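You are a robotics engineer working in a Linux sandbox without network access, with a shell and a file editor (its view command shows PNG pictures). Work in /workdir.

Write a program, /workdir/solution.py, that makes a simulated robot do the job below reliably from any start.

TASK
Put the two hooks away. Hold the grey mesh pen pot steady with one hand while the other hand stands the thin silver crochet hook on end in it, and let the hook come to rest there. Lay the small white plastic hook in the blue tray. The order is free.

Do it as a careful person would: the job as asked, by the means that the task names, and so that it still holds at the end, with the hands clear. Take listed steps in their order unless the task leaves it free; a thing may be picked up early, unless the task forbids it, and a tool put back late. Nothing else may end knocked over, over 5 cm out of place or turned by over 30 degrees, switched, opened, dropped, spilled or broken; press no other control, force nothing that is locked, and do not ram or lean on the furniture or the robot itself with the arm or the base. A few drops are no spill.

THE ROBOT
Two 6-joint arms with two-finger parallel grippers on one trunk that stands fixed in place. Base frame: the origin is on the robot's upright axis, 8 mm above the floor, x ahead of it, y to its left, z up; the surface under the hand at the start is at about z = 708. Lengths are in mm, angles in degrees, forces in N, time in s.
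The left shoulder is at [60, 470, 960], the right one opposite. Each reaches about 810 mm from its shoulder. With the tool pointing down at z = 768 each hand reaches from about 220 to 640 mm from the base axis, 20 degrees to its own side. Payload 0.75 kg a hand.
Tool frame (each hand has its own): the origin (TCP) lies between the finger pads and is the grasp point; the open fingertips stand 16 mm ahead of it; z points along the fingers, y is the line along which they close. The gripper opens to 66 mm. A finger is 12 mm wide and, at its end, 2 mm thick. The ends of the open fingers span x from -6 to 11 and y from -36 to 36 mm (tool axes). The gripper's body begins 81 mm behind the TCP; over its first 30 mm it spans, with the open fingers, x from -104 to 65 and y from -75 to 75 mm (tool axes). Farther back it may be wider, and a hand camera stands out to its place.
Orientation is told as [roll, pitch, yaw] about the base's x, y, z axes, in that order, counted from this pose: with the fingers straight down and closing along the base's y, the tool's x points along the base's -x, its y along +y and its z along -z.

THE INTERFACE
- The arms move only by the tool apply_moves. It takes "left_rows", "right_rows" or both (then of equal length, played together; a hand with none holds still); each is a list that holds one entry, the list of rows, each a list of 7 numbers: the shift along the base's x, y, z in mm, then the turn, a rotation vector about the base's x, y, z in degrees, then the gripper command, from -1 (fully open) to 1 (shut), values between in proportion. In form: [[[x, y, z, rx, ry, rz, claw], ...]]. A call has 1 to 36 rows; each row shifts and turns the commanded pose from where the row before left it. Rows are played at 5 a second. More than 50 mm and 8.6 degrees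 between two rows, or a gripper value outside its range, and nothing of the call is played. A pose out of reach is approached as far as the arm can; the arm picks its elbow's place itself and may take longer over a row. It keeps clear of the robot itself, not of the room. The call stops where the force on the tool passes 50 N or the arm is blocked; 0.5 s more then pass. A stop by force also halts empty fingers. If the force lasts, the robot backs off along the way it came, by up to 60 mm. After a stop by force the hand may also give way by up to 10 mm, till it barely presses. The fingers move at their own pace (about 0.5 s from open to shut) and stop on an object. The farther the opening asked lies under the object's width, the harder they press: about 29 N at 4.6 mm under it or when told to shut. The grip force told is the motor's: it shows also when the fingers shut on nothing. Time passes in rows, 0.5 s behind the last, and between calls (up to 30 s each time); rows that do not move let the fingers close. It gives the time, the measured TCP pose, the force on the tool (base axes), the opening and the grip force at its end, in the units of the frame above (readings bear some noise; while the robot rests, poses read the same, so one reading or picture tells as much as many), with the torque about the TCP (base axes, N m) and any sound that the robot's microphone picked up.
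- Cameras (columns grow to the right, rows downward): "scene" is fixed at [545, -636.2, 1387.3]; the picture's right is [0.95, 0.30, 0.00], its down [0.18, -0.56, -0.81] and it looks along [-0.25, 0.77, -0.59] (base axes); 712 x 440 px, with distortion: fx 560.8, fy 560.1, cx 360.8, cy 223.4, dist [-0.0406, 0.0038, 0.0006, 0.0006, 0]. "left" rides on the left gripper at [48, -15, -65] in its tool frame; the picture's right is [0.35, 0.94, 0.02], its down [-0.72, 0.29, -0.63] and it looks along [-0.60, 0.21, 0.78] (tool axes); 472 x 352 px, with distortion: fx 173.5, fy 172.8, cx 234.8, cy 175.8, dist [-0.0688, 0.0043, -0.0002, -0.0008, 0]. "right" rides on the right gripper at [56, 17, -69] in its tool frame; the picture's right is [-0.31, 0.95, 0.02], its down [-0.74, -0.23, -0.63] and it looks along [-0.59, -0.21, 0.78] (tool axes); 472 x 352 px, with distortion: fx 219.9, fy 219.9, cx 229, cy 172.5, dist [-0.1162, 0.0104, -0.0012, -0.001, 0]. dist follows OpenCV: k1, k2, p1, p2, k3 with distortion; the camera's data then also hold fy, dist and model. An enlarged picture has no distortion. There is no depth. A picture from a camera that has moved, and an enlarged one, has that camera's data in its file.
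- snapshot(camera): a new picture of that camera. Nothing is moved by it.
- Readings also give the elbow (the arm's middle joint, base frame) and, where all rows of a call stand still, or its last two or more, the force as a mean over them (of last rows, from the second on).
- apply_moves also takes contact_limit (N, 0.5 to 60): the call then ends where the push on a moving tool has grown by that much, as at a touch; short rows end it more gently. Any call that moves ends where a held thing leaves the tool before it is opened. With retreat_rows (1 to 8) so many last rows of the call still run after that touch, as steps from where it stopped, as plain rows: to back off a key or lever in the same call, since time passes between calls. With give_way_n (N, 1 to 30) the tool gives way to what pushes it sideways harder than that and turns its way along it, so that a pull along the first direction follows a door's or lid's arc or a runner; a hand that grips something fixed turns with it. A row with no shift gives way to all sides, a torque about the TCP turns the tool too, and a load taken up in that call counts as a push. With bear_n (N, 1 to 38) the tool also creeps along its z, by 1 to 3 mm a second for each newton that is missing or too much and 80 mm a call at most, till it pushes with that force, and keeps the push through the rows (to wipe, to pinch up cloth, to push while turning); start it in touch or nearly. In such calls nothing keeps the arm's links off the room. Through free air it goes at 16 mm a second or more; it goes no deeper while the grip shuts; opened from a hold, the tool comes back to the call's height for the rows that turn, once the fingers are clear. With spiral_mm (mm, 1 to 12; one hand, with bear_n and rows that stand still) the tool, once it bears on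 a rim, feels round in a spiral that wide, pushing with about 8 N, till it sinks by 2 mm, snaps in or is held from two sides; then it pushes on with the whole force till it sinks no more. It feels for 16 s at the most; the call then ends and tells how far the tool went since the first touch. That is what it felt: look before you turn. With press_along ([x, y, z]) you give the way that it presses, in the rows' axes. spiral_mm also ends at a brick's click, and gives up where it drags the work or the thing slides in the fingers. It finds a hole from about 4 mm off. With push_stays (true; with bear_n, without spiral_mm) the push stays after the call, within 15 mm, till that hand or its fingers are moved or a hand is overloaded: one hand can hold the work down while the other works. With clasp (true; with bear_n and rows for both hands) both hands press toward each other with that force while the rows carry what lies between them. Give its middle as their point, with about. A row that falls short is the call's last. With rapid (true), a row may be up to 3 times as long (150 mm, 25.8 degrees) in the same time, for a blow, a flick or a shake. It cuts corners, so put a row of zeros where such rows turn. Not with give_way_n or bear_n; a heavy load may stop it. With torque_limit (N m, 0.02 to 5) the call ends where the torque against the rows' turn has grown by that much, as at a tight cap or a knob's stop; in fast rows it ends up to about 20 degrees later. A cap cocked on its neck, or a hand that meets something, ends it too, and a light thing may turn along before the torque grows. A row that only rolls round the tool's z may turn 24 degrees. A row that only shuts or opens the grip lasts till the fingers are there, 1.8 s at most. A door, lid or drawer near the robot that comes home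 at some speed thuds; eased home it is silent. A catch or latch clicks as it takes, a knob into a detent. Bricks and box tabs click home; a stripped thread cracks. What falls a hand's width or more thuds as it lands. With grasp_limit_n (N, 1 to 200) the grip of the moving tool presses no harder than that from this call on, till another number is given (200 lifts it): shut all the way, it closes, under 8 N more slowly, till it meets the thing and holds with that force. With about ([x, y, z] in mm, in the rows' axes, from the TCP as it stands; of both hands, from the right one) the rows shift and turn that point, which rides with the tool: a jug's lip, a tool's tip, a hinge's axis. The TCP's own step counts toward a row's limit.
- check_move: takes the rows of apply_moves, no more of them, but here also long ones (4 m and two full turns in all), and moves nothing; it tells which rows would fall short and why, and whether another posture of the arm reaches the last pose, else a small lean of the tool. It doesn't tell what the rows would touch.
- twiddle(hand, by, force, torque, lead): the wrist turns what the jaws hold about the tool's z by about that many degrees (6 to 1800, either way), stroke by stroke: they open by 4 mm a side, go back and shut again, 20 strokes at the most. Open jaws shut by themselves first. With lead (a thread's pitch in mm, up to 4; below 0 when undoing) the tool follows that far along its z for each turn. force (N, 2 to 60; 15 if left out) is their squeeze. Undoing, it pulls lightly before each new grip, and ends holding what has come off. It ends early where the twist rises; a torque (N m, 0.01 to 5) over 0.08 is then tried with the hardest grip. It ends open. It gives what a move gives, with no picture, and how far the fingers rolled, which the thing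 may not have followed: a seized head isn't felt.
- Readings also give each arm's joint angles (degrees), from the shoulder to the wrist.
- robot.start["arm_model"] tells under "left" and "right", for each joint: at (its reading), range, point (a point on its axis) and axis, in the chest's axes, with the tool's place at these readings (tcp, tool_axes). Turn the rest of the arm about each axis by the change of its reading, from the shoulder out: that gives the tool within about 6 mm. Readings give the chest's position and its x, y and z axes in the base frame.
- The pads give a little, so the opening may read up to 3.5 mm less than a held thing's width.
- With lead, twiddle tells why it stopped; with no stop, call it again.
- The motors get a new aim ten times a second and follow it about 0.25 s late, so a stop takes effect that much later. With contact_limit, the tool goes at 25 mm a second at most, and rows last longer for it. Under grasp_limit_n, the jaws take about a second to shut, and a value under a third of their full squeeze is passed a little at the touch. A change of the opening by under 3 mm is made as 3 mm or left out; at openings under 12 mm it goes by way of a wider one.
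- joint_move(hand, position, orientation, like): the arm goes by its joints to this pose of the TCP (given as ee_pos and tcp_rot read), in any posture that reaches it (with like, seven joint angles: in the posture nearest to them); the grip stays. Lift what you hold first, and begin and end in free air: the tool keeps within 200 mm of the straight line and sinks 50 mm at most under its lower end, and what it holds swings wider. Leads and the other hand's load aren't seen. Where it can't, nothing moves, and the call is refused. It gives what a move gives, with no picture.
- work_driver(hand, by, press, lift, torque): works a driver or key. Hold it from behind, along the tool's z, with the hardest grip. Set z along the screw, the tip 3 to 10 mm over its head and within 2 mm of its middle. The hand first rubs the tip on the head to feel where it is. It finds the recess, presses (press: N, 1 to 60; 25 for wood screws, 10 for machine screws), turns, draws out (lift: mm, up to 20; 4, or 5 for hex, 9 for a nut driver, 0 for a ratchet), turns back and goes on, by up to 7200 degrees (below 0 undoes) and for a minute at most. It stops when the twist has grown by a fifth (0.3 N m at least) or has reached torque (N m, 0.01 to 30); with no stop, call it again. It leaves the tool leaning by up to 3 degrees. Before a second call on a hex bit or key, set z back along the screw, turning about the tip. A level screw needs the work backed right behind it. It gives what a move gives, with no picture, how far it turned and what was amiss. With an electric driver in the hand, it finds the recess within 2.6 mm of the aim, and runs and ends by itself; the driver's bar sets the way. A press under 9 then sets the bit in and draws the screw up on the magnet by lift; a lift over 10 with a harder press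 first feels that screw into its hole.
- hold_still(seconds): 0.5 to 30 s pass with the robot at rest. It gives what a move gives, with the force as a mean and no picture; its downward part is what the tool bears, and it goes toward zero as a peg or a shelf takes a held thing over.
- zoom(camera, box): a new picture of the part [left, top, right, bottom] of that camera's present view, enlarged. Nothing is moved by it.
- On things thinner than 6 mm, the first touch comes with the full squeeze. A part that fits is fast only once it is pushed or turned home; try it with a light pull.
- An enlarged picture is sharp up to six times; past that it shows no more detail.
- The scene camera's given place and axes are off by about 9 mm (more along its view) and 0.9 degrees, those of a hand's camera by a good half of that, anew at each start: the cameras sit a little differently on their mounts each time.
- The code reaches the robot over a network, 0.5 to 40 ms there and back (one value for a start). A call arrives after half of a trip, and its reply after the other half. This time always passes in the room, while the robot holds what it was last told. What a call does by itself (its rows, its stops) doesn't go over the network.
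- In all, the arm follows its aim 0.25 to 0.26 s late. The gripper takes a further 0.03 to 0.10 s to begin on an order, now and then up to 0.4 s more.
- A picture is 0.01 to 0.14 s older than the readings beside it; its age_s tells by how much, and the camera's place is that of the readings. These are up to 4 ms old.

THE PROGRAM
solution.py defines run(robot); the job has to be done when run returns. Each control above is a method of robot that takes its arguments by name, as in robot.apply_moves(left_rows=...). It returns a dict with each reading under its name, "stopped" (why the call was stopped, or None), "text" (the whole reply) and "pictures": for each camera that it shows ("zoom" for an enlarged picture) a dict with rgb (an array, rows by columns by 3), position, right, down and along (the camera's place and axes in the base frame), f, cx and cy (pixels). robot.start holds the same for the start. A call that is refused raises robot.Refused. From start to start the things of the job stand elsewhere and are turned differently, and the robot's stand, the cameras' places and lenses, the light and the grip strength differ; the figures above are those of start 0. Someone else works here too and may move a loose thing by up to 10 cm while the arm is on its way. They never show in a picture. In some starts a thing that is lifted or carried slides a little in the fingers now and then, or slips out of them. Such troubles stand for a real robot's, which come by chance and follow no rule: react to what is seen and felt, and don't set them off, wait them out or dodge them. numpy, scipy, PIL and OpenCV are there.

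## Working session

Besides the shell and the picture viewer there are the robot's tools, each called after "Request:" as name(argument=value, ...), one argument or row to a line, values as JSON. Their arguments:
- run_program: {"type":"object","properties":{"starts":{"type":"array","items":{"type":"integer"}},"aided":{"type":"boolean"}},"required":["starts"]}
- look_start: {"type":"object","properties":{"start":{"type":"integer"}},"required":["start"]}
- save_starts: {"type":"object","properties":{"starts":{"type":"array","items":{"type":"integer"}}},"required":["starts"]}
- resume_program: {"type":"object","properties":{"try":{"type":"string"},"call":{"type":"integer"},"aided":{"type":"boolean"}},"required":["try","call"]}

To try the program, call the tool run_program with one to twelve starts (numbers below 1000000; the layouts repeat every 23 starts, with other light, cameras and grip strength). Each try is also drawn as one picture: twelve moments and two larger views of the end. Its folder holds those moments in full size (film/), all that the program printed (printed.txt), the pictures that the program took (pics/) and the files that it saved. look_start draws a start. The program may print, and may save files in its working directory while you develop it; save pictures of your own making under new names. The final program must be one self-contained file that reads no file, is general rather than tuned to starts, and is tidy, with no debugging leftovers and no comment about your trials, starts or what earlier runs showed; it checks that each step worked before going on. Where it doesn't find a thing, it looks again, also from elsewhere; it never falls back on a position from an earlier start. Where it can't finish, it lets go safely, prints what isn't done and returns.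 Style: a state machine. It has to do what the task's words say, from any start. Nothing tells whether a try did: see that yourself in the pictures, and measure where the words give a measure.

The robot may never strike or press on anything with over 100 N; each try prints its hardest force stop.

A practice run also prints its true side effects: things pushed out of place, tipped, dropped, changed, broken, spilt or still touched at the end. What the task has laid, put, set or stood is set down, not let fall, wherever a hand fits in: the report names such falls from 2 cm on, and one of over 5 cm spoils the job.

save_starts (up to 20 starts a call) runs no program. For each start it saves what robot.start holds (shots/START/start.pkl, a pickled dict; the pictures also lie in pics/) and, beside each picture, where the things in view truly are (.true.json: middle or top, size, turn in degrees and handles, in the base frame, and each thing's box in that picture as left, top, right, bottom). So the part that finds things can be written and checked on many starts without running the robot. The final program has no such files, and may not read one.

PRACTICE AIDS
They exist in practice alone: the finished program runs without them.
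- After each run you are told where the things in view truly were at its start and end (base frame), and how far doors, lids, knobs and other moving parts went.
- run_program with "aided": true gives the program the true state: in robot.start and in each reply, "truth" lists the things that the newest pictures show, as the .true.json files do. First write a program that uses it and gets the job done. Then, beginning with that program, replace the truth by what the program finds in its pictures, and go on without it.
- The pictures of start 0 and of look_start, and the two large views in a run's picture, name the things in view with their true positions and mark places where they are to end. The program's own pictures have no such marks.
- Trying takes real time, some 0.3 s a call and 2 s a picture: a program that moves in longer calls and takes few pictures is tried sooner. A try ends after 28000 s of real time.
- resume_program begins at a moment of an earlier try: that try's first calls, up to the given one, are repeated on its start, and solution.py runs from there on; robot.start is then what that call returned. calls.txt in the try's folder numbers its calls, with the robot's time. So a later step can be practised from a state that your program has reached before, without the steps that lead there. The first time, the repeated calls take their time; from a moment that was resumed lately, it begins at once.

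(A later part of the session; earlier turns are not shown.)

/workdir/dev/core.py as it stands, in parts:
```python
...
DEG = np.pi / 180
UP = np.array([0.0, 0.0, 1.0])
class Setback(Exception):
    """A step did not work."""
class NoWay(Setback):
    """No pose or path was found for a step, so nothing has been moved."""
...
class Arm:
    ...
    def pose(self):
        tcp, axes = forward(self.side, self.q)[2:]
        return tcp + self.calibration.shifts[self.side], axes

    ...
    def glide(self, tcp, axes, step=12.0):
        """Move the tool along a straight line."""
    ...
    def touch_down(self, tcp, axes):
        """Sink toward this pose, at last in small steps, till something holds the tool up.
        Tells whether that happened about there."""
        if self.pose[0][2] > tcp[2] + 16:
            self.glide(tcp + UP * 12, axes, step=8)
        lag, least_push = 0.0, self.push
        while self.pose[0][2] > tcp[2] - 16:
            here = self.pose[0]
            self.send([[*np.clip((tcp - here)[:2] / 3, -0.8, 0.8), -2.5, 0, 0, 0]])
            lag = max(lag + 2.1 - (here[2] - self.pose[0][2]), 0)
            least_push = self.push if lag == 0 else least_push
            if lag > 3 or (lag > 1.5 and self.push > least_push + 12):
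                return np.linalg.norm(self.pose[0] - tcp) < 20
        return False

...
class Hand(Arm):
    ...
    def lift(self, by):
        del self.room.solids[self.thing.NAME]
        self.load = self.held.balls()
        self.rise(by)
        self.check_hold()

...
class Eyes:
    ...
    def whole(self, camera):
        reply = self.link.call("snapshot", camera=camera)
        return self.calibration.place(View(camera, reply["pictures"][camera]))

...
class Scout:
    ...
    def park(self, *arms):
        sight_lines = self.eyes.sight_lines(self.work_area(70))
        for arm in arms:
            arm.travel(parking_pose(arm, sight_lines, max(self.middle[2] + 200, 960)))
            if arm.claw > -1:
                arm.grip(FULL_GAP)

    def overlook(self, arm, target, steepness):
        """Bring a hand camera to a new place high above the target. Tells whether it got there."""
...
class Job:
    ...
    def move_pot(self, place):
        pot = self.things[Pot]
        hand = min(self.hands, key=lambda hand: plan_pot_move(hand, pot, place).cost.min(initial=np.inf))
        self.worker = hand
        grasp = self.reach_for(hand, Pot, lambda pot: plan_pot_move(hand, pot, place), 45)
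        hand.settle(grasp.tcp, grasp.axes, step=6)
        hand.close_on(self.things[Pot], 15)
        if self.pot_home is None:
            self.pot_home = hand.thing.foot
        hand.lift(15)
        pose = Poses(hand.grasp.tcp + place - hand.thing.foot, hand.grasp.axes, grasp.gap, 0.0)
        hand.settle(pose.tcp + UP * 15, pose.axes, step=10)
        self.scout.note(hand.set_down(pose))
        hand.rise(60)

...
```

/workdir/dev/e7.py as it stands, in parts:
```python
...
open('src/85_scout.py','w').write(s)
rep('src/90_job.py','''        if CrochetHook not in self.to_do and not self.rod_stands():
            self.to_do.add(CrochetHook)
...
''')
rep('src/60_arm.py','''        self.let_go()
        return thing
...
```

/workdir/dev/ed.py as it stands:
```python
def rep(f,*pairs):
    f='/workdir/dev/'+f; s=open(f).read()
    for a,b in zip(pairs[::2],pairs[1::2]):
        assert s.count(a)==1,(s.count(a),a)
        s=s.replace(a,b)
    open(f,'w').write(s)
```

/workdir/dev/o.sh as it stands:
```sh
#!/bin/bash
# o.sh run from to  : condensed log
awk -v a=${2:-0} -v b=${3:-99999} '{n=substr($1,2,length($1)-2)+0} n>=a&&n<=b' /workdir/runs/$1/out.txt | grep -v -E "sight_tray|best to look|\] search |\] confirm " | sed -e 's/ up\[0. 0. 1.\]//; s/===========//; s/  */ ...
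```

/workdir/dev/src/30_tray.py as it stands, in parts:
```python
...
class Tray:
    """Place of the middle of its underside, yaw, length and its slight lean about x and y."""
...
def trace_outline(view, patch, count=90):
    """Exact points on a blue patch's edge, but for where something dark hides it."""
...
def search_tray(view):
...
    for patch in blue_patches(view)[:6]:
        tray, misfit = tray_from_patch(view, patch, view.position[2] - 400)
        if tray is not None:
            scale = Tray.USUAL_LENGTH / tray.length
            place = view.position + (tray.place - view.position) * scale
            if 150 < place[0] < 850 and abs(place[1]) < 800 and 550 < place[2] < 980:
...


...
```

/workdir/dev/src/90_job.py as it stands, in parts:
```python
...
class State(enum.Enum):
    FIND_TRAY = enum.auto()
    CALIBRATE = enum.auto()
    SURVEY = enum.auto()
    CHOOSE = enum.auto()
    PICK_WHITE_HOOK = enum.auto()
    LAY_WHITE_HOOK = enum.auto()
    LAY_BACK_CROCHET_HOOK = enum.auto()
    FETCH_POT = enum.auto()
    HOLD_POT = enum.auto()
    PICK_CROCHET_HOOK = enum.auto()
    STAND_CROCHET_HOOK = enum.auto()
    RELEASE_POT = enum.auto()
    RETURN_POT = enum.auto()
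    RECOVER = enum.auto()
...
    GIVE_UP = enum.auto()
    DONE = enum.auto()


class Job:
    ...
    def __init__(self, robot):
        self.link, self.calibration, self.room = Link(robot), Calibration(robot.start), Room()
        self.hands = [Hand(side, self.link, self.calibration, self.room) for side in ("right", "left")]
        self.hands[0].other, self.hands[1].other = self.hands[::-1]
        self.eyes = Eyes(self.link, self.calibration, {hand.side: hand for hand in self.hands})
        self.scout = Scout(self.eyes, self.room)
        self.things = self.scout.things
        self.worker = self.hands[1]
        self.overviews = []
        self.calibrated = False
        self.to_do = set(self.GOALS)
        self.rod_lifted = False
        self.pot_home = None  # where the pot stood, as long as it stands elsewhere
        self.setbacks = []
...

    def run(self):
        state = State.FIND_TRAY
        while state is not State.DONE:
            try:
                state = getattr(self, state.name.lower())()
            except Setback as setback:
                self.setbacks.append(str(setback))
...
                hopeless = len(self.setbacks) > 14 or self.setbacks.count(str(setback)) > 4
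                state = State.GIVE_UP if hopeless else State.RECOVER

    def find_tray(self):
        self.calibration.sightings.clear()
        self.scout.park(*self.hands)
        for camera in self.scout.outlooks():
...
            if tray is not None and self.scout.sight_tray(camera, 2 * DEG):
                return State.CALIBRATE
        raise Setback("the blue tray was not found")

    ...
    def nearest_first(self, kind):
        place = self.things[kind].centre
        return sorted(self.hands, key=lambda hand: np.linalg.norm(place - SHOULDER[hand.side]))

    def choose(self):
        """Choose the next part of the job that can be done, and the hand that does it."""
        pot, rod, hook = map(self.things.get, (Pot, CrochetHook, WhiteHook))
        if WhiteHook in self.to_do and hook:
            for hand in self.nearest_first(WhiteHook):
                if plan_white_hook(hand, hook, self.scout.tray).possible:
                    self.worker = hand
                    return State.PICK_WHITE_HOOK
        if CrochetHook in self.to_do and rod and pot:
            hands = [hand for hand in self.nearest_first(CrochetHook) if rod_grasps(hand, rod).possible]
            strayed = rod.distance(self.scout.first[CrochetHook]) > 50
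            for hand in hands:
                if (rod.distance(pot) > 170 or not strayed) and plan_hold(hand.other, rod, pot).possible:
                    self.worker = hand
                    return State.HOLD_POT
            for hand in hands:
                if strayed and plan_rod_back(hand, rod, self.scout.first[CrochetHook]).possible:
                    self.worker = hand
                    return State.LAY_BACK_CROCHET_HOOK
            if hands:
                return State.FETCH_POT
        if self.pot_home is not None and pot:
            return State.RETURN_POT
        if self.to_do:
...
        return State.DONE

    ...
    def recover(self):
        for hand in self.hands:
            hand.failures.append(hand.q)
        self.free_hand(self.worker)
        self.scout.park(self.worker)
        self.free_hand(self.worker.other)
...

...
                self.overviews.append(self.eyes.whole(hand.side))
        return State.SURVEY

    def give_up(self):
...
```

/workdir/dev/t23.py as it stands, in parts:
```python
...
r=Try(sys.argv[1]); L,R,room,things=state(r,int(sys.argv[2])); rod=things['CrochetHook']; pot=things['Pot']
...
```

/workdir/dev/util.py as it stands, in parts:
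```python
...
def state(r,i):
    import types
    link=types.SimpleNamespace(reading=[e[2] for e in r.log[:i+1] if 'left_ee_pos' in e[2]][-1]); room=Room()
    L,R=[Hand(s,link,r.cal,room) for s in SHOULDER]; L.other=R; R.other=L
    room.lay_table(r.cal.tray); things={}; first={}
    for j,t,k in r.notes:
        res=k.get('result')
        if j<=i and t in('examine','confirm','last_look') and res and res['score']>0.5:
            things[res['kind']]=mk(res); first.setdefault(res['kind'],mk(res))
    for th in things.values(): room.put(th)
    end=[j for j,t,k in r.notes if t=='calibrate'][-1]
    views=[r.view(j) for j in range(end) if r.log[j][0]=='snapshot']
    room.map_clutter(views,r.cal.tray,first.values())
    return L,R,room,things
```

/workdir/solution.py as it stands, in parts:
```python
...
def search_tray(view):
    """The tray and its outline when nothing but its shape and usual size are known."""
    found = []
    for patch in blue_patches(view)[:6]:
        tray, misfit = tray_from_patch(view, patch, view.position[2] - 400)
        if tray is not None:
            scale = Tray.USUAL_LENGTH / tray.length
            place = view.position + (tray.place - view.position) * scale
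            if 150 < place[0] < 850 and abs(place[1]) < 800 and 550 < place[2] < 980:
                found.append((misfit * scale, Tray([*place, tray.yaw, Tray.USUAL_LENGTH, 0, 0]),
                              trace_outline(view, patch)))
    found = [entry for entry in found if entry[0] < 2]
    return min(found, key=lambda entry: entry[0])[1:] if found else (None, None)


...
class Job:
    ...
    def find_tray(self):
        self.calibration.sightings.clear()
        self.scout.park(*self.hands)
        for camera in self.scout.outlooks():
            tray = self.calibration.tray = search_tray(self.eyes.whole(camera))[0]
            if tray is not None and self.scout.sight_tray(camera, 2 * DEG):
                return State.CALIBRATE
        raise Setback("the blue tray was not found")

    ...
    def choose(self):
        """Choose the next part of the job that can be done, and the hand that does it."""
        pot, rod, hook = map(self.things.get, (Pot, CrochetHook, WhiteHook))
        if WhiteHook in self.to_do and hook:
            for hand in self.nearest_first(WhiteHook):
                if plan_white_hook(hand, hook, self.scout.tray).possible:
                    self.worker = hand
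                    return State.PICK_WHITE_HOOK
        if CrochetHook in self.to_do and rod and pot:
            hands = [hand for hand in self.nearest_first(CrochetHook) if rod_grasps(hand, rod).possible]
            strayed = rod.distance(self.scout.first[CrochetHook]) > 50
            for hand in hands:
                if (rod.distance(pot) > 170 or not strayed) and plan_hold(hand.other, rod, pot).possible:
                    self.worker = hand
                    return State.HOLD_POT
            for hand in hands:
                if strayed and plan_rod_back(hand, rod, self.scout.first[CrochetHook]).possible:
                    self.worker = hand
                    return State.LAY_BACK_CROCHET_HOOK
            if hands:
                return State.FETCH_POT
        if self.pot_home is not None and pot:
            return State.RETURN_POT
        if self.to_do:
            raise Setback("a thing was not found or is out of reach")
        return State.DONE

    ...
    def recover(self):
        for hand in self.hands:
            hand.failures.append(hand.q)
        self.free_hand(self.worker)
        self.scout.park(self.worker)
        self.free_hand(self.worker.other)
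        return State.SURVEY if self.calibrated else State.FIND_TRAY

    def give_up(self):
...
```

```bash
cd /workdir/dev && python3 - <<'E'
from ed import rep
rep('src/90_job.py',
'''    RECOVER = enum.auto()
''','''    RECOVER = enum.auto()
    LOOK_AROUND = enum.auto()
''',
'''        self.setbacks = []

''','''        self.setbacks = []
        self.hemmed_in = False  # whether the last setback was for want of a way

''',
'''                self.setbacks.append(str(setback))
''','''                self.setbacks.append(str(setback))
                self.hemmed_in = isinstance(setback, NoWay)
''',
'''            tray = self.calibration.tray = search_tray(self.eyes.whole(camera))[0]
''','''            self.overviews.append(self.eyes.whole(camera))
            tray = self.calibration.tray = search_tray(self.overviews[-1])
''',
'''            raise Setback("a thing was not found or is out of reach")''','''            raise NoWay("a thing was not found or is out of reach")''',
'''        return State.SURVEY if self.calibrated else State.FIND_TRAY
''','''        if not self.calibrated:
            return State.FIND_TRAY
        return State.LOOK_AROUND if self.hemmed_in else State.SURVEY

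    def look_around(self):
        """More pictures from above make the map finer, which may open a way."""
        for kind, thing in self.things.items():
            hand = self.nearest_first(kind)[0]
            self.scout.park(hand.other)
            if self.scout.overlook(hand, thing.centre, 60 * DEG):
                self.overviews.append(self.eyes.whole(hand.side))
        return State.SURVEY
''')
rep('src/30_tray.py',
'''    """The tray and its outline when nothing but its shape and usual size are known."""
    found = []
''','''    """The tray when nothing but its shape and usual size are known; None if it doesn't show."""
    found = [(2.0, None)]
''',
'''                found.append((misfit * scale, Tray([*place, tray.yaw, Tray.USUAL_LENGTH, 0, 0]),
                              trace_outline(view, patch)))
    found = [entry for entry in found if entry[0] < 2]
    return min(found, key=lambda entry: entry[0])[1:] if found else (None, None)
''','''                found.append((misfit * scale, Tray([*place, tray.yaw, Tray.USUAL_LENGTH, 0, 0])))
    return min(found, key=lambda entry: entry[0])[1]
''')
rep('util.py',"if r.log[j][0]=='snapshot' and r.log[j][1]['camera']!='scene']","if r.log[j][0]=='snapshot']")
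E
python3 build.py && python3 t23.py 016_start21 99 | tail -6; ./o.sh 016_start22 95 260 210 | grep -v -E "follow_tray|examine scene"
```

```text
{'name': 'plate cleaner bottle', 'centre': [560.0, 528.0, 928.0], 'size': [106.0, 56.0, 241.0], 'yaw': 156.0, 'tilt': 0, 'foot_top_z': [808.0, 1049.0]} {'name': 'plate cleaner bottle trigger', 'centre': [590.0, 514.0, 1001.0], 'handles': [[597.0, 511.0, 995.0]], 'moves': 'turns', 'axis': [0.41, 0.91, 0.0], 'pivot': [586.0, 516.0, 1025.0], 'now': -0.0, 'shut_open': [0.0, 20.0]}
364 [35.4 30.8 30.5 29.1 27.8 25.9 25.8 24.9 24.4 23.4 22.4 21.9 21.4 21.1 20.9 19.9 19.1 18.7 18.3 18. ]
[457.  409.5 827.6] [[ 0.1  1.   0.2]
 [ 1.  -0.1 -0.2]
 [-0.2  0.2 -1. ]] [ -2.6  18.  116.3 -21.3  35.8 108.9]
hold True 120
[95] reach_for left WhiteHook 45 -> <pose [405.6 449.5 841.8] z[ 0.1 -0.2 -1. ] gap24 cost1.9> q[ 2.2 5.6 120.8 -11.9 50.5 -104.4]
[97] close_on 20 -> None gap 3.4 at [405.1 448. 841.1]
[98] pick_white_hook -> State.LAY_WHITE_HOOK t=171.1
[98] best to lay the white hook down -> <pose [558. 431.4 844. ] z[ 0.1 -0.2 -1. ] gap21 cost0.7> 
[114] touch_down True off [ 1.2 -0.1 1.1] steps [3.6 2.4 1.9 2.5 2.7 3.2 1.8 2.2 0.5 0.1] F [ 6. 5.6 5.1 6.1 5.9 5.5 4.4 5.9 5.5 6.3 10.1]
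[117] lay_white_hook -> State.SURVEY t=192.3
[124] survey -> State.CHOOSE t=201.4
[124] choose -> State.FETCH_POT t=201.4
[124] best to grasp the pen pot -> <pose [654.5 303.9 919. ] z[ 0.4 -0.2 -0.9] gap28 cost0.1> 
[127] examine left 24 -> <pen pot [625.5 273.3 865.6] yaw0 s103.2 sc0.70 err [-0.5 4.3 -0.4]> 
[127] best to grasp the pen pot -> <pose [648.4 306.6 917.3] z[ 0.4 -0.2 -0.9] gap28 cost0.1> 
[130] last_look left Pot -> <pen pot [627.7 273. 862.6] yaw0 s103.2 sc0.77 err [ 1.7 4. -3.4]> 
[135] reach_for left Pot 45 -> <pose [650.6 306.2 914.3] z[ 0.4 -0.2 -0.9] gap28 cost0.1> q[-12.4 34.4 65.1 -11.3 51.8 22.4]
[140] close_on 15 -> None gap 3.9 at [651.2 307.4 909.2]
[144] touch_down True off [-0.9 0.3 16.3] steps [-0. -0.3] F [-2.9 -3.2]
[147] fetch_pot -> State.SURVEY t=235.4
[154] survey -> State.CHOOSE t=241.6
[154] choose -> State.HOLD_POT t=241.6
[154] best to grasp the pen pot -> <pose [509.4 55.5 922.5] z[ 0.5 0.5 -0.6] gap28 cost2.4> 
[157] examine right 24 -> <pen pot [471.6 82.4 865.8] yaw0 s103.5 sc0.77 err [-0.4 -1.6 -0.2]> 
[157] best to grasp the pen pot -> <pose [500.2 54. 921.2] z[ 0.5 0.5 -0.6] gap28 cost2.5> 
[160] last_look right Pot -> <pen pot [474. 80.8 862.8] yaw0 s103.5 sc0.73 err [ 2. -3.2 -3.2]> 
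[163] reach_for right Pot 35 -> <pose [502.6 52.3 918.2] z[ 0.5 0.5 -0.6] gap28 cost2.5> q[ 51.6 42.2 62.2 -11.3 26.3 14.4]
[165] close_on 7 -> None gap 7.0 at [500.8 54.7 916.6]
[165] hold_pot -> State.PICK_CROCHET_HOOK t=261.1
[165] best to grasp the crochet hook -> <pose [430.8 517.8 830.4] z[-0.1 0.3 -1. ] gap24 cost2.7> 
[168] examine left 24 -> <crochet hook [401.9 573.1 816.5] yaw114 s103.5 sc0.35 err [-1.1 0.1 -0.5]> 
[169] examine left 6 -> <crochet hook [404. 574.8 816.5] yaw118 s103.5 sc0.62 err [ 1. 1.8 -0.5]> 
[169] best to grasp the crochet hook -> <pose [432.6 522.1 830.4] z[-0.1 0.3 -1. ] gap24 cost2.7> 
[172] last_look left CrochetHook -> <crochet hook [403.4 573.3 816.5] yaw119 s103.5 sc0.78 err [ 0.4 0.3 -0.5]> 
[174] reach_for left CrochetHook 35 -> <pose [432.7 521. 830.4] z[-0.2 0.3 -1. ] gap24 cost2.7> q[ -0.2 19.8 105.6 17. 64.7 52.1]
[183] touch_down True off [ 0.7 0.3 -1.6] steps [12.4 2.2 2.4 2.2 2.8 2.6 1.3 0.2 0.1] F [ 3.7 5.1 5.8 6.2 5.3 5.1 8.9 13.1 18.4]
[184] close_on 200 -> None gap 3.9 at [431.9 520. 828.2]
[185] pick_crochet_hook -> State.STAND_CROCHET_HOOK t=280.9
[185] best to stand the crochet hook in the pot -> <pose [478.8 125.1 935.3] z[-0.5 -0.9 -0.1] gap34 cost2.4> 
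[191] peek above rod err [ 4.1 1.1 -2.8] [944.0, 1077.0] pot [470.0, 81.0, 866.0] 81.0 0 gap 3.9
[202] touch_down True off [ 0.2 -0.2 -0.1] steps [2.9 3.2 2.8 1.4 2.3 3. 3. 3.2 0.2 0.2] F [3.6 3.1 3.3 3.9 4. 3.8 4.1 4.8 3.1 4.3 6.6]
[207] stand_crochet_hook -> State.RELEASE_POT t=313.1
[211] release_pot -> State.SURVEY t=322.8
[219] examine left 15 -> <pen pot [471. 81.7 865.7] yaw0 s103.2 sc0.72 err [ 1. 0.7 -0.3]> 
[219] in_pot scene <crochet hook [475.4 104.8 880.1] yaw104 up[0.9 0. 0.3] s104.7 sc0.75 err [6.4 0.8 1.1]>
[219] in_pot left <crochet hook [474.9 112. 881.4] yaw121 up[1. 0. 0.2] s103.2 sc0.51 err [5.9 8. 2.4]>
[220] rod_in_pot left -> True 
[220] survey -> State.CHOOSE t=339.7
[220] choose -> State.RETURN_POT t=339.7
[220] best to grasp the pen pot -> <pose [437.7 77.5 919.3] z[-0. -0.2 -1. ] gap28 cost0.8> 
[223] examine left 24 -> <pen pot [470.9 84.9 865.4] yaw0 s102.6 sc0.72 err [ 0.9 3.9 -0.6]> 
[223] best to grasp the pen pot -> <pose [454.2 48.4 915.7] z[ 0.6 -0.3 -0.8] gap28 cost0.2> 
[226] last_look left Pot -> <pen pot [470.5 81.4 862.4] yaw0 s102.6 sc0.71 err [ 0.5 0.4 -3.6]> 
[229] reach_for left Pot 45 -> <pose [453.8 44.8 912.7] z[ 0.6 -0.3 -0.8] gap28 cost0.2> q[-51.9 24.2 86.8 25.4 33.6 -38.4]
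[231] close_on 15 -> None gap 4.5 at [451.1 44.4 911.1]
[242] touch_down True off [ 1.3 -1.2 1.4] steps [ 3.3 2.3 2.8 2.6 2.2 1.2 0.1 -0.3] F [5.1 4.5 5.3 5. 3.8 5. 7.5 9.9]
[245] return_pot -> State.SURVEY t=374.0
[254] examine left 15 -> <pen pot [629. 270.6 866.1] yaw0 s104.0 sc0.80 err [1. 1.6 0.1]> 
[254] in_pot scene <crochet hook [625.4 291.7 880. ] yaw117 up[0.9 0. 0.3] s104.9 sc0.78 err [3.4 0.7 1. ]>
[254] in_pot left <crochet hook [618.9 305.3 883.2] yaw178 up[1. 0. 0.1] s104.0 sc0.44 err [-3.1 14.3 4.2]>
[255] rod_in_pot left -> True 
[255] survey -> State.CHOOSE t=395.8
[255] choose -> State.RETURN_POT t=395.8
[255] return_pot -> State.CHOOSE t=395.8
[255] choose -> State.DONE t=395.8
[255] real 511 cpu 62 rss 249
```

```bash
cd /workdir/dev && python3 - <<'E'
from ed import rep
rep('src/60_arm.py',
'''        if self.pose[0][2] > tcp[2] + 16:
            self.glide(tcp + UP * 12, axes, step=8)
''','''        self.glide(tcp + UP * min(self.pose[0][2] - tcp[2] - 8, 12), axes, step=8)
''')
rep('src/90_job.py','hand.lift(15)','hand.lift(17)','pose.tcp + UP * 15','pose.tcp + UP * 17')
E
python3 build.py devlog trace && python3 lint.py core.py && python3 fake.py 0 | tail -3
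```

```text
undefined set()
unused ['__lt__', '__getitem__']
unused attrs []
unknown self attrs set()
long [511, 611, 1270, 1428, 1639, 1791, 1914] lines 1967
18 W 0.5 gap23 |H 13.6 tilt10 q[ 77 -11  63 -85] |G 5.0 tilt30 q[ 146  101   26 -158] c0 |S 8.2 tilt63 q[ 90 -66  75 -59] gap[26. 20. 17.] 1s
20 W 1.1 gap24 |H 2.5 tilt30 q[  97  -35   48 -100] |G 0.0 tilt18 q[98  8 67 21] c0 |S 1.7 tilt83 q[  87 -107   63  130] gap[43. 36. 61.] 3s
22 W 1.2 gap24 no pose was found hold 0s
```

Request:
run_program(
  starts=[44,45,54,55,46,47,48,49],
  aided=true,
)

```text
start 44: the program ran to its end; ended at 254 s after 160 calls; force stops 0; side effects: none; picture: runs/017_start44/film.png
truly, at the start (base frame, mm): pen pot middle [371.0, -77.0, 858.0], turned 178.0 degrees; crochet hook middle [466.0, 459.0, 811.0], turned -34.0 degrees; pot top [371.0, -77.0, 812.0], turned 178.0 degrees; white printed hook middle [412.0, 346.0, 823.0], turned -162.0 degrees; blue parts tray top [356.0, 139.0, 811.0], turned -113.0 degrees; plate cleaner bottle trigger middle [590.0, 514.0, 1001.0], turned to -0.0 degrees (shut 0.0, open 20.0); blue parts tray middle [356.0, 139.0, 823.0], turned -23.0 degrees; plate cleaner bottle middle [560.0, 528.0, 928.0], turned 156.0 degrees; press heater switch middle [552.0, -73.0, 844.0], turned to -12.0 degrees (shut -12.0, open 12.0); press handle middle [619.0, -163.0, 961.0], slid to -0.0 (shut 0.0, open 48.0); press cord middle [590.0, 24.0, 829.0]; press plug middle [588.0, 134.0, 853.0], turned -3.0 degrees; kitchen scale tare button middle [546.0, 270.0, 828.0], slid to -0.0 (shut 0.0, open 2.0); insert press middle [610.0, -141.0, 923.0], turned -3.0 degrees; blue mounting block middle [533.0, -265.0, 819.0],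 turned -3.0 degrees; lid middle [684.0, 487.0, 849.0], turned -84.0 degrees
truly, at the end (base frame, mm): pen pot middle [369.0, -80.0, 858.0], turned 180.0 degrees; crochet hook middle [389.0, -66.0, 872.0], turned -84.0 degrees; pot top [369.0, -80.0, 812.0], turned 180.0 degrees; white printed hook middle [357.0, 136.0, 828.0], turned -162.0 degrees; blue parts tray top [356.0, 138.0, 811.0], turned -113.0 degrees; blue parts tray middle [356.0, 138.0, 823.0], turned -23.0 degrees; dryer start key middle [542.0, -327.0, 853.0], slid to -0.0 (shut 0.0, open 2.0); dryer heat dial middle [534.0, -466.0, 864.0], turned to 0.0 degrees (shut 0.0, open 90.0); brass insert middle [533.0, -265.0, 832.0], slid to 0.0 (shut 0.0, open 6.0); blue mounting block middle [533.0, -265.0, 819.0], turned -3.0 degrees; kitchen scale tare button middle [546.0, 270.0, 828.0], slid to -0.0 (shut 0.0, open 2.0); plate cleaner bottle middle [560.0, 528.0, 928.0], turned 156.0 degrees; spool dryer middle [630.0, -410.0, 848.0], turned -3.0 degrees; plate cleaner bottle trigger middle [590.0, 514.0, 1001.0], turned to -0.0 degrees (shut 0.0, open 20.0)
truly, parts that move: plate cleaner bottle trigger turns from 0 (shut) to 20 (open) degrees: -0 at the start, -0 to -0 on the way, -0 at the end; press heater switch turns from -12 (shut) to 12 (open) degrees: -12 at the start, -12 to -12 on the way, -12 at the end; press handle slides from 0 (shut) to 48 (open) mm: -0 at the start, -0 to -0 on the way, -0 at the end; kitchen scale tare button slides from 0 (shut) to 2 (open) mm: -0 at the start, -0 to -0 on the way, -0 at the end; dryer start key slides from 0 (shut) to 2 (open) mm: -0 at the start, -0 to -0 on the way, -0 at the end; dryer lid turns from 0 (shut) to 100 (open) degrees: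 -0 at the start, -0 to -0 on the way, -0 at the end; brass insert slides from 0 (shut) to 6 (open) mm: 0 at the start, 0 to 0 on the way, 0 at the end; dryer heat dial turns from 0 (shut) to 90 (open) degrees: 0 at the start, 0 to 0 on the way, 0 at the end

start 45: the program ran to its end; ended at 341 s after 230 calls; force stops 0; side effects: none; picture: runs/017_start45/film.png
truly, at the start (base frame, mm): pen pot middle [626.0, 269.0, 866.0], turned 75.0 degrees; crochet hook middle [403.0, 573.0, 817.0], turned -2.0 degrees; pot top [626.0, 269.0, 818.0], turned 75.0 degrees; white printed hook middle [355.0, 481.0, 830.0], turned -153.0 degrees; blue parts tray top [541.0, 416.0, 817.0], turned -79.0 degrees; blue parts tray middle [541.0, 416.0, 828.0], turned 11.0 degrees
truly, at the end (base frame, mm): pen pot middle [627.0, 269.0, 866.0], turned 76.0 degrees; crochet hook middle [621.0, 288.0, 878.0], turned -37.0 degrees; pot top [627.0, 269.0, 818.0], turned 76.0 degrees; white printed hook middle [540.0, 415.0, 834.0], turned -169.0 degrees; blue parts tray top [541.0, 416.0, 817.0], turned -79.0 degrees; blue parts tray middle [541.0, 416.0, 828.0], turned 11.0 degrees
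truly, parts that move: press handle slides from 0 (shut) to 47 (open) mm: -0 at the start, -0 to -0 on the way, -0 at the end; press heater switch turns from -12 (shut) to 12 (open) degrees: -12 at the start, -12 to -12 on the way, -12 at the end; brass insert slides from 0 (shut) to 6 (open) mm: 0 at the start, 0 to 0 on the way, 0 at the end; kitchen scale tare button slides from 0 (shut) to 2 (open) mm: -0 at the start, -0 to -0 on the way, -0 at the end; dryer start key slides from 0 (shut) to 2 (open) mm: -0 at the start, -0 to -0 on the way, -0 at the end; dryer lid turns from 0 (shut) to 100 (open) degrees: -0 at the start, -0 to -0 on the way, -0 at the end; dryer heat dial turns from 0 (shut) to 90 (open) degrees: 0 at the start, 0 to 0 on the way, 0 at the end

start 54: the program ran to its end; ended at 371 s after 241 calls; force stops 1, the hardest at 57 N; side effects: none; picture: runs/017_start54/film.png
truly, at the start (base frame, mm): pen pot middle [381.0, -21.0, 748.0], turned -178.0 degrees; crochet hook middle [284.0, 408.0, 707.0], turned 137.0 degrees; pot top [381.0, -21.0, 708.0], turned -178.0 degrees; white printed hook middle [350.0, 293.0, 718.0], turned 174.0 degrees; blue parts tray top [379.0, 173.0, 708.0], turned 17.0 degrees; plate cleaner bottle trigger middle [508.0, 523.0, 872.0], turned to -0.0 degrees (shut 0.0, open 20.0); plate cleaner bottle middle [480.0, 519.0, 809.0], turned -173.0 degrees; press handle middle [554.0, -91.0, 837.0], slid to -0.0 (shut 0.0, open 41.0); kitchen scale tare button middle [478.0, 285.0, 723.0], slid to -0.0 (shut 0.0, open 2.0); press heater switch middle [492.0, -16.0, 736.0], turned to -12.0 degrees (shut -12.0, open 12.0); kitchen scale middle [558.0, 335.0, 713.0], turned -91.0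 degrees; lid middle [582.0, 471.0, 742.0], turned -91.0 degrees; press cord middle [521.0, 69.0, 723.0]; blue parts tray middle [379.0, 173.0, 718.0], turned 107.0 degrees; bed glue pot middle [582.0, 471.0, 725.0], turned -91.0 degrees; insert press middle [545.0, -72.0, 804.0], turned -1.0 degrees
truly, at the end (base frame, mm): pen pot middle [371.0, -22.0, 748.0], turned -162.0 degrees; crochet hook middle [388.0, -14.0, 759.0], turned -170.0 degrees; pot top [371.0, -22.0, 708.0], turned -162.0 degrees; white printed hook middle [378.0, 170.0, 722.0], turned 174.0 degrees; blue parts tray top [380.0, 173.0, 708.0], turned 17.0 degrees; blue parts tray middle [380.0, 173.0, 718.0], turned 107.0 degrees; dryer heat dial middle [493.0, -356.0, 753.0], turned to 0.0 degrees (shut 0.0, open 90.0); kitchen scale tare button middle [478.0, 285.0, 723.0], slid to -0.0 (shut 0.0, open 2.0); dryer start key middle [494.0, -235.0, 744.0], slid to -0.0 (shut 0.0, open 1.0); plate cleaner bottle middle [480.0, 519.0, 809.0], turned -173.0 degrees; plate cleaner bottle trigger middle [508.0, 523.0, 872.0], turned to -0.0 degrees (shut 0.0, open 20.0); blue mounting block middle [484.0, -183.0, 714.0], turned -1.0 degrees; press plug middle [515.0, 164.0, 744.0], turned -1.0 degrees; spool dryer middle [573.0, -304.0, 740.0], turned -1.0 degrees; dryer lid middle [599.0, -299.0, 779.0], turned to -0.0 degrees (shut 0.0, open 100.0); model dial middle [570.0, -482.0, 763.0], turned to 0.0 degrees (shut 0.0, open 90.0)
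truly, parts that move: plate cleaner bottle trigger turns from 0 (shut) to 20 (open) degrees: -0 at the start, -0 to -0 on the way, -0 at the end; press handle slides from 0 (shut) to 41 (open) mm: -0 at the start, -0 to -0 on the way, -0 at the end; kitchen scale tare button slides from 0 (shut) to 2 (open) mm: -0 at the start, -0 to -0 on the way, -0 at the end; press heater switch turns from -12 (shut) to 12 (open) degrees: -12 at the start, -12 to -12 on the way, -12 at the end; dryer lid turns from 0 (shut) to 100 (open) degrees: -0 at the start, -0 to -0 on the way, -0 at the end; brass insert slides from 0 (shut) to 5 (open) mm: 0 at the start, 0 to 0 on the way, 0 at the end; dryer start key slides from 0 (shut) to 1 (open) mm: -0 at the start, -0 to -0 on the way, -0 at the end; dryer heat dial turns from 0 (shut) to 90 (open) degrees: 0 at the start, 0 to 0 on the way, 0 at the end

start 55: the program ran to its end; ended at 272 s after 161 calls; force stops 0; side effects: none; picture: runs/017_start55/film.png
truly, at the start (base frame, mm): pen pot middle [427.0, -145.0, 838.0], turned -172.0 degrees; crochet hook middle [387.0, 428.0, 794.0], turned -132.0 degrees; pot top [427.0, -145.0, 795.0], turned -172.0 degrees; white printed hook middle [333.0, 278.0, 806.0], turned 138.0 degrees; blue parts tray top [333.0, 71.0, 794.0], turned -78.0 degrees; blue parts tray middle [333.0, 71.0, 805.0], turned 12.0 degrees; plate cleaner bottle trigger middle [562.0, 504.0, 980.0], turned to -0.0 degrees (shut 0.0, open 20.0); plate cleaner bottle middle [538.0, 483.0, 909.0], turned -139.0 degrees; press heater switch middle [564.0, -94.0, 826.0], turned to -12.0 degrees (shut -12.0, open 12.0); kitchen scale tare button middle [528.0, 234.0, 811.0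], slid to -0.0 (shut 0.0, open 2.0); press plug middle [586.0, 111.0, 835.0], turned 0.0 degrees; press cord middle [596.0, 4.0, 812.0]; press handle middle [635.0, -177.0, 940.0], slid to -0.0 (shut 0.0, open 47.0); blue mounting block middle [507.0, -268.0, 801.0], turned 23.0 degrees; kitchen scale middle [616.0, 295.0, 800.0], turned -88.0 degrees; insert press middle [625.0, -156.0, 904.0], turned 0.0 degrees
truly, at the end (base frame, mm): pen pot middle [426.0, -147.0, 838.0], turned -170.0 degrees; crochet hook middle [443.0, -132.0, 851.0], turned -73.0 degrees; pot top [426.0, -147.0, 795.0], turned -170.0 degrees; white printed hook middle [334.0, 70.0, 809.0], turned 138.0 degrees; blue parts tray top [333.0, 70.0, 794.0], turned -78.0 degrees; blue parts tray middle [333.0, 70.0, 805.0], turned 12.0 degrees; plate cleaner bottle middle [538.0, 483.0, 909.0], turned -139.0 degrees; brass insert middle [507.0, -268.0, 814.0], slid to 0.0 (shut 0.0, open 5.0); blue mounting block middle [507.0, -268.0, 801.0], turned 23.0 degrees; kitchen scale tare button middle [528.0, 234.0, 811.0], slid to -0.0 (shut 0.0, open 2.0); plate cleaner bottle trigger middle [562.0, 504.0, 980.0], turned to -0.0 degrees (shut 0.0, open 20.0); dryer start key middle [571.0, -342.0, 835.0], slid to -0.0 (shut 0.0, open 2.0); dryer heat dial middle [571.0, -478.0, 846.0], turned to 0.0 degrees (shut 0.0, open 90.0)
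truly, parts that move: plate cleaner bottle trigger turns from 0 (shut) to 20 (open) degrees: -0 at the start, -0 to -0 on the way, -0 at the end; press heater switch turns from -12 (shut) to 12 (open) degrees: -12 at the start, -12 to -12 on the way, -12 at the end; kitchen scale tare button slides from 0 (shut) to 2 (open) mm: -0 at the start, -0 to -0 on the way, -0 at the end; press handle slides from 0 (shut) to 47 (open) mm: -0 at the start, -0 to -0 on the way, -0 at the end; dryer start key slides from 0 (shut) to 2 (open) mm: -0 at the start, -0 to -0 on the way, -0 at the end; dryer heat dial turns from 0 (shut) to 90 (open) degrees: 0 at the start, 0 to 0 on the way, 0 at the end; brass insert slides from 0 (shut) to 5 (open) mm: 0 at the start, 0 to 0 on the way, 0 at the end

start 46: the program ran to its end; ended at 266 s after 161 calls; force stops 0; side effects: none; picture: runs/017_start46/film.png
truly, at the start (base frame, mm): pen pot middle [298.0, -66.0, 758.0], turned -126.0 degrees; crochet hook middle [622.0, 141.0, 710.0], turned -93.0 degrees; pot top [298.0, -66.0, 712.0], turned -126.0 degrees; white printed hook middle [523.0, 180.0, 723.0], turned 51.0 degrees; blue parts tray top [450.0, 9.0, 710.0], turned 156.0 degrees; blue parts tray middle [450.0, 9.0, 720.0], turned -114.0 degrees; press handle middle [461.0, -350.0, 842.0], slid to -0.0 (shut 0.0, open 42.0); press heater switch middle [462.0, -252.0, 739.0], turned to -12.0 degrees (shut -12.0, open 12.0); kitchen scale tare button middle [651.0, 12.0, 726.0], slid to -0.0 (shut 0.0, open 2.0); press plug middle [598.0, -127.0, 747.0], turned -41.0 degrees; press cord middle [541.0, -205.0, 726.0]
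truly, at the end (base frame, mm): pen pot middle [294.0, -67.0, 758.0], turned -123.0 degrees; crochet hook middle [302.0, -56.0, 767.0], turned -125.0 degrees; pot top [294.0, -67.0, 712.0], turned -123.0 degrees; white printed hook middle [454.0, 6.0, 727.0], turned 51.0 degrees; blue parts tray top [450.0, 9.0, 710.0], turned 156.0 degrees; dryer start key middle [319.0, -423.0, 747.0], slid to -0.0 (shut 0.0, open 1.0); dryer heat dial middle [239.0, -516.0, 757.0], turned to 0.0 degrees (shut 0.0, open 90.0); blue mounting block middle [346.0, -375.0, 717.0], turned -41.0 degrees; press handle middle [461.0, -350.0, 842.0], slid to -0.0 (shut 0.0, open 42.0); spool dryer middle [335.0, -528.0, 743.0], turned -41.0 degrees; dryer lid middle [358.0, -542.0, 783.0], turned to -0.0 degrees (shut 0.0, open 100.0); grey filament spool middle [361.0, -545.0, 736.0], turned -121.0 degrees; insert press middle [466.0, -330.0, 809.0], turned -41.0 degrees; press heater switch middle [462.0, -252.0, 739.0], turned to -12.0 degrees (shut -12.0, open 12.0); light strip switch middle [209.0, -639.0, 760.0], turned to 12.0 degrees (shut -12.0, open 12.0); heat key middle [192.0, -656.0, 758.0], slid to -0.0 (shut 0.0, open 1.0)
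truly, parts that move: press handle slides from 0 (shut) to 42 (open) mm: -0 at the start, -0 to -0 on the way, -0 at the end; press heater switch turns from -12 (shut) to 12 (open) degrees: -12 at the start, -12 to -12 on the way, -12 at the end; kitchen scale tare button slides from 0 (shut) to 2 (open) mm: -0 at the start, -0 to -0 on the way, -0 at the end; dryer start key slides from 0 (shut) to 1 (open) mm: -0 at the start, -0 to -0 on the way, -0 at the end; dryer heat dial turns from 0 (shut) to 90 (open) degrees: 0 at the start, 0 to 0 on the way, 0 at the end; dryer lid turns from 0 (shut) to 100 (open) degrees: -0 at the start, -0 to -0 on the way, -0 at the end; light strip switch turns from -12 (shut) to 12 (open) degrees: 12 at the start, 12 to 12 on the way, 12 at the end; heat key slides from 0 (shut) to 1 (open) mm: -0 at the start, -0 to -0 on the way, -0 at the end

start 47: the program ran to its end; ended at 265 s after 176 calls; force stops 0; side effects: none; picture: runs/017_start47/film.png
truly, at the start (base frame, mm): pen pot middle [465.0, -125.0, 857.0], turned -134.0 degrees; crochet hook middle [370.0, 457.0, 806.0], turned -132.0 degrees; pot top [465.0, -125.0, 807.0], turned -134.0 degrees; white printed hook middle [319.0, 211.0, 819.0], turned 62.0 degrees; blue parts tray top [442.0, 162.0, 806.0], turned -93.0 degrees; plate cleaner bottle middle [587.0, 540.0, 922.0], turned -135.0 degrees; kitchen scale tare button middle [579.0, 233.0, 823.0], slid to -0.0 (shut 0.0, open 2.0); blue parts tray middle [442.0, 162.0, 817.0], turned -3.0 degrees; kitchen scale middle [654.0, 311.0, 812.0], turned -77.0 degrees; lid middle [716.0, 483.0, 844.0], turned -48.0 degrees; press heater switch middle [625.0, -81.0, 838.0], turned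 to -12.0 degrees (shut -12.0, open 12.0); press plug middle [641.0, 126.0, 847.0], turned 2.0 degrees; bed glue pot middle [716.0, 483.0, 824.0], turned -48.0 degrees; press handle middle [699.0, -163.0, 954.0], slid to -0.0 (shut 0.0, open 47.0)
truly, at the end (base frame, mm): pen pot middle [463.0, -129.0, 857.0], turned -135.0 degrees; crochet hook middle [486.0, -115.0, 874.0], turned -177.0 degrees; pot top [463.0, -129.0, 807.0], turned -135.0 degrees; white printed hook middle [443.0, 159.0, 823.0], turned 43.0 degrees; blue parts tray top [442.0, 162.0, 806.0], turned -93.0 degrees; blue parts tray middle [442.0, 162.0, 817.0], turned -3.0 degrees; kitchen scale tare button middle [579.0, 233.0, 823.0], slid to -0.0 (shut 0.0, open 2.0); plate cleaner bottle middle [587.0, 540.0, 922.0], turned -135.0 degrees
truly, parts that move: kitchen scale tare button slides from 0 (shut) to 2 (open) mm: -0 at the start, -0 to -0 on the way, -0 at the end; press heater switch turns from -12 (shut) to 12 (open) degrees: -12 at the start, -12 to -12 on the way, -12 at the end; press handle slides from 0 (shut) to 47 (open) mm: -0 at the start, -0 to -0 on the way, -0 at the end; plate cleaner bottle trigger turns from 0 (shut) to 20 (open) degrees: -0 at the start, -0 to -0 on the way, -0 at the end; dryer lid turns from 0 (shut) to 100 (open) degrees: -0 at the start, -0 to -0 on the way, -0 at the end; dryer start key slides from 0 (shut) to 2 (open) mm: -0 at the start, -0 to -0 on the way, -0 at the end; brass insert slides from 0 (shut) to 6 (open) mm: 0 at the start, 0 to 0 on the way, 0 at the end

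start 48: the program ran to its end; ended at 278 s after 163 calls; force stops 0; side effects: none; picture: runs/017_start48/film.png
truly, at the start (base frame, mm): pen pot middle [410.0, -107.0, 869.0], turned 72.0 degrees; crochet hook middle [437.0, 358.0, 819.0], turned 151.0 degrees; white printed hook middle [332.0, 411.0, 832.0], turned -8.0 degrees; blue parts tray top [406.0, 129.0, 819.0], turned -91.0 degrees; plate cleaner bottle trigger middle [604.0, 543.0, 1009.0], turned to -0.0 degrees (shut 0.0, open 20.0); blue parts tray middle [406.0, 129.0, 830.0], turned -1.0 degrees; plate cleaner bottle middle [574.0, 556.0, 936.0], turned 156.0 degrees; kitchen scale tare button middle [560.0, 259.0, 836.0], slid to -0.0 (shut 0.0, open 2.0); lid middle [670.0, 511.0, 859.0], turned -45.0 degrees; kitchen scale middle [636.0, 337.0, 826.0], turned -77.0 degrees; press heater switch middle [617.0, -64.0, 852.0], turned to -12.0 degrees (shut -12.0, open 12.0); bed glue pot middle [670.0, 511.0, 839.0], turned -45.0 degrees; press plug middle [624.0, 146.0, 861.0], turned 5.0 degrees; press cord middle [642.0, 37.0, 837.0]; teal glue applicator middle [678.0, 622.0, 855.0], turned 38.0 degrees; press handle middle [696.0, -144.0, 969.0], slid to -0.0 (shut 0.0, open 48.0)
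truly, at the end (base frame, mm): pen pot middle [407.0, -114.0, 869.0], turned 75.0 degrees; crochet hook middle [406.0, -115.0, 874.0], turned 84.0 degrees; pot top [407.0, -114.0, 820.0], turned 75.0 degrees; white printed hook middle [406.0, 128.0, 836.0], turned -9.0 degrees; blue parts tray top [406.0, 129.0, 819.0], turned -91.0 degrees; blue parts tray middle [406.0, 129.0, 830.0], turned -1.0 degrees; kitchen scale tare button middle [560.0, 259.0, 836.0], slid to -0.0 (shut 0.0, open 2.0); plate cleaner bottle middle [574.0, 556.0, 936.0], turned 156.0 degrees; blue mounting block middle [568.0, -265.0, 827.0], turned 37.0 degrees; plate cleaner bottle trigger middle [604.0, 543.0, 1009.0], turned to -0.0 degrees (shut 0.0, open 20.0)
truly, parts that move: plate cleaner bottle trigger turns from 0 (shut) to 20 (open) degrees: -0 at the start, -0 to -0 on the way, -0 at the end; kitchen scale tare button slides from 0 (shut) to 2 (open) mm: -0 at the start, -0 to -0 on the way, -0 at the end; press heater switch turns from -12 (shut) to 12 (open) degrees: -12 at the start, -12 to -12 on the way, -12 at the end; press handle slides from 0 (shut) to 48 (open) mm: -0 at the start, -0 to -0 on the way, -0 at the end; dryer heat dial turns from 0 (shut) to 90 (open) degrees: 0 at the start, 0 to 0 on the way, 0 at the end

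start 49: the program ran to its end; ended at 341 s after 232 calls; force stops 0; side effects: none; picture: runs/017_start49/film.png
truly, at the start (base frame, mm): pen pot middle [369.0, -120.0, 873.0], turned 8.0 degrees; crochet hook middle [350.0, 376.0, 821.0], turned -61.0 degrees; pot top [369.0, -120.0, 822.0], turned 8.0 degrees; white printed hook middle [337.0, 157.0, 835.0], turned 132.0 degrees; blue parts tray top [476.0, 144.0, 822.0], turned -165.0 degrees; kitchen scale tare button middle [542.0, 268.0, 838.0], slid to -0.0 (shut 0.0, open 2.0); blue parts tray middle [475.0, 144.0, 833.0], turned -75.0 degrees; press heater switch middle [586.0, -77.0, 854.0], turned to -12.0 degrees (shut -12.0, open 12.0); plate cleaner bottle trigger middle [588.0, 563.0, 1011.0], turned to -0.0 degrees (shut 0.0, open 20.0); plate cleaner bottle middle [556.0, 556.0, 938.0], turned -168.0 degrees; press plug middle [595.0, 133.0, 863.0], turned 4.0 degrees; press cord middle [611.0, 24.0, 839.0]; kitchen scale middle [629.0, 334.0, 828.0], turned -86.0 degrees; press handle middle [664.0, -157.0, 970.0], slid to -0.0 (shut 0.0, open 48.0); lid middle [640.0, 502.0, 861.0], turned -73.0 degrees; insert press middle [652.0, -137.0, 933.0], turned 4.0 degrees
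truly, at the end (base frame, mm): pen pot middle [369.0, -123.0, 873.0], turned 7.0 degrees; crochet hook middle [369.0, -118.0, 879.0], turned 108.0 degrees; pot top [369.0, -123.0, 822.0], turned 7.0 degrees; white printed hook middle [474.0, 142.0, 840.0], turned 127.0 degrees; blue parts tray top [476.0, 144.0, 822.0], turned -165.0 degrees; blue parts tray middle [475.0, 144.0, 833.0], turned -75.0 degrees; kitchen scale tare button middle [542.0, 268.0, 838.0], slid to -0.0 (shut 0.0, open 2.0); brass insert middle [591.0, -270.0, 842.0], slid to 0.0 (shut 0.0, open 6.0); plate cleaner bottle middle [556.0, 556.0, 938.0], turned -168.0 degrees; dryer start key middle [608.0, -330.0, 863.0], slid to -0.0 (shut 0.0, open 2.0); blue mounting block middle [591.0, -270.0, 829.0], turned 4.0 degrees
truly, parts that move: kitchen scale tare button slides from 0 (shut) to 2 (open) mm: -0 at the start, -0 to -0 on the way, -0 at the end; press heater switch turns from -12 (shut) to 12 (open) degrees: -12 at the start, -12 to -12 on the way, -12 at the end; plate cleaner bottle trigger turns from 0 (shut) to 20 (open) degrees: -0 at the start, -0 to -0 on the way, -0 at the end; press handle slides from 0 (shut) to 48 (open) mm: -0 at the start, -0 to -0 on the way, -0 at the end; brass insert slides from 0 (shut) to 6 (open) mm: 0 at the start, 0 to 0 on the way, 0 at the end; dryer start key slides from 0 (shut) to 2 (open) mm: -0 at the start, -0 to -0 on the way, -0 at the end; dryer heat dial turns from 0 (shut) to 90 (open) degrees: 0 at the start, 0 to 0 on the way, 0 at the end
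```

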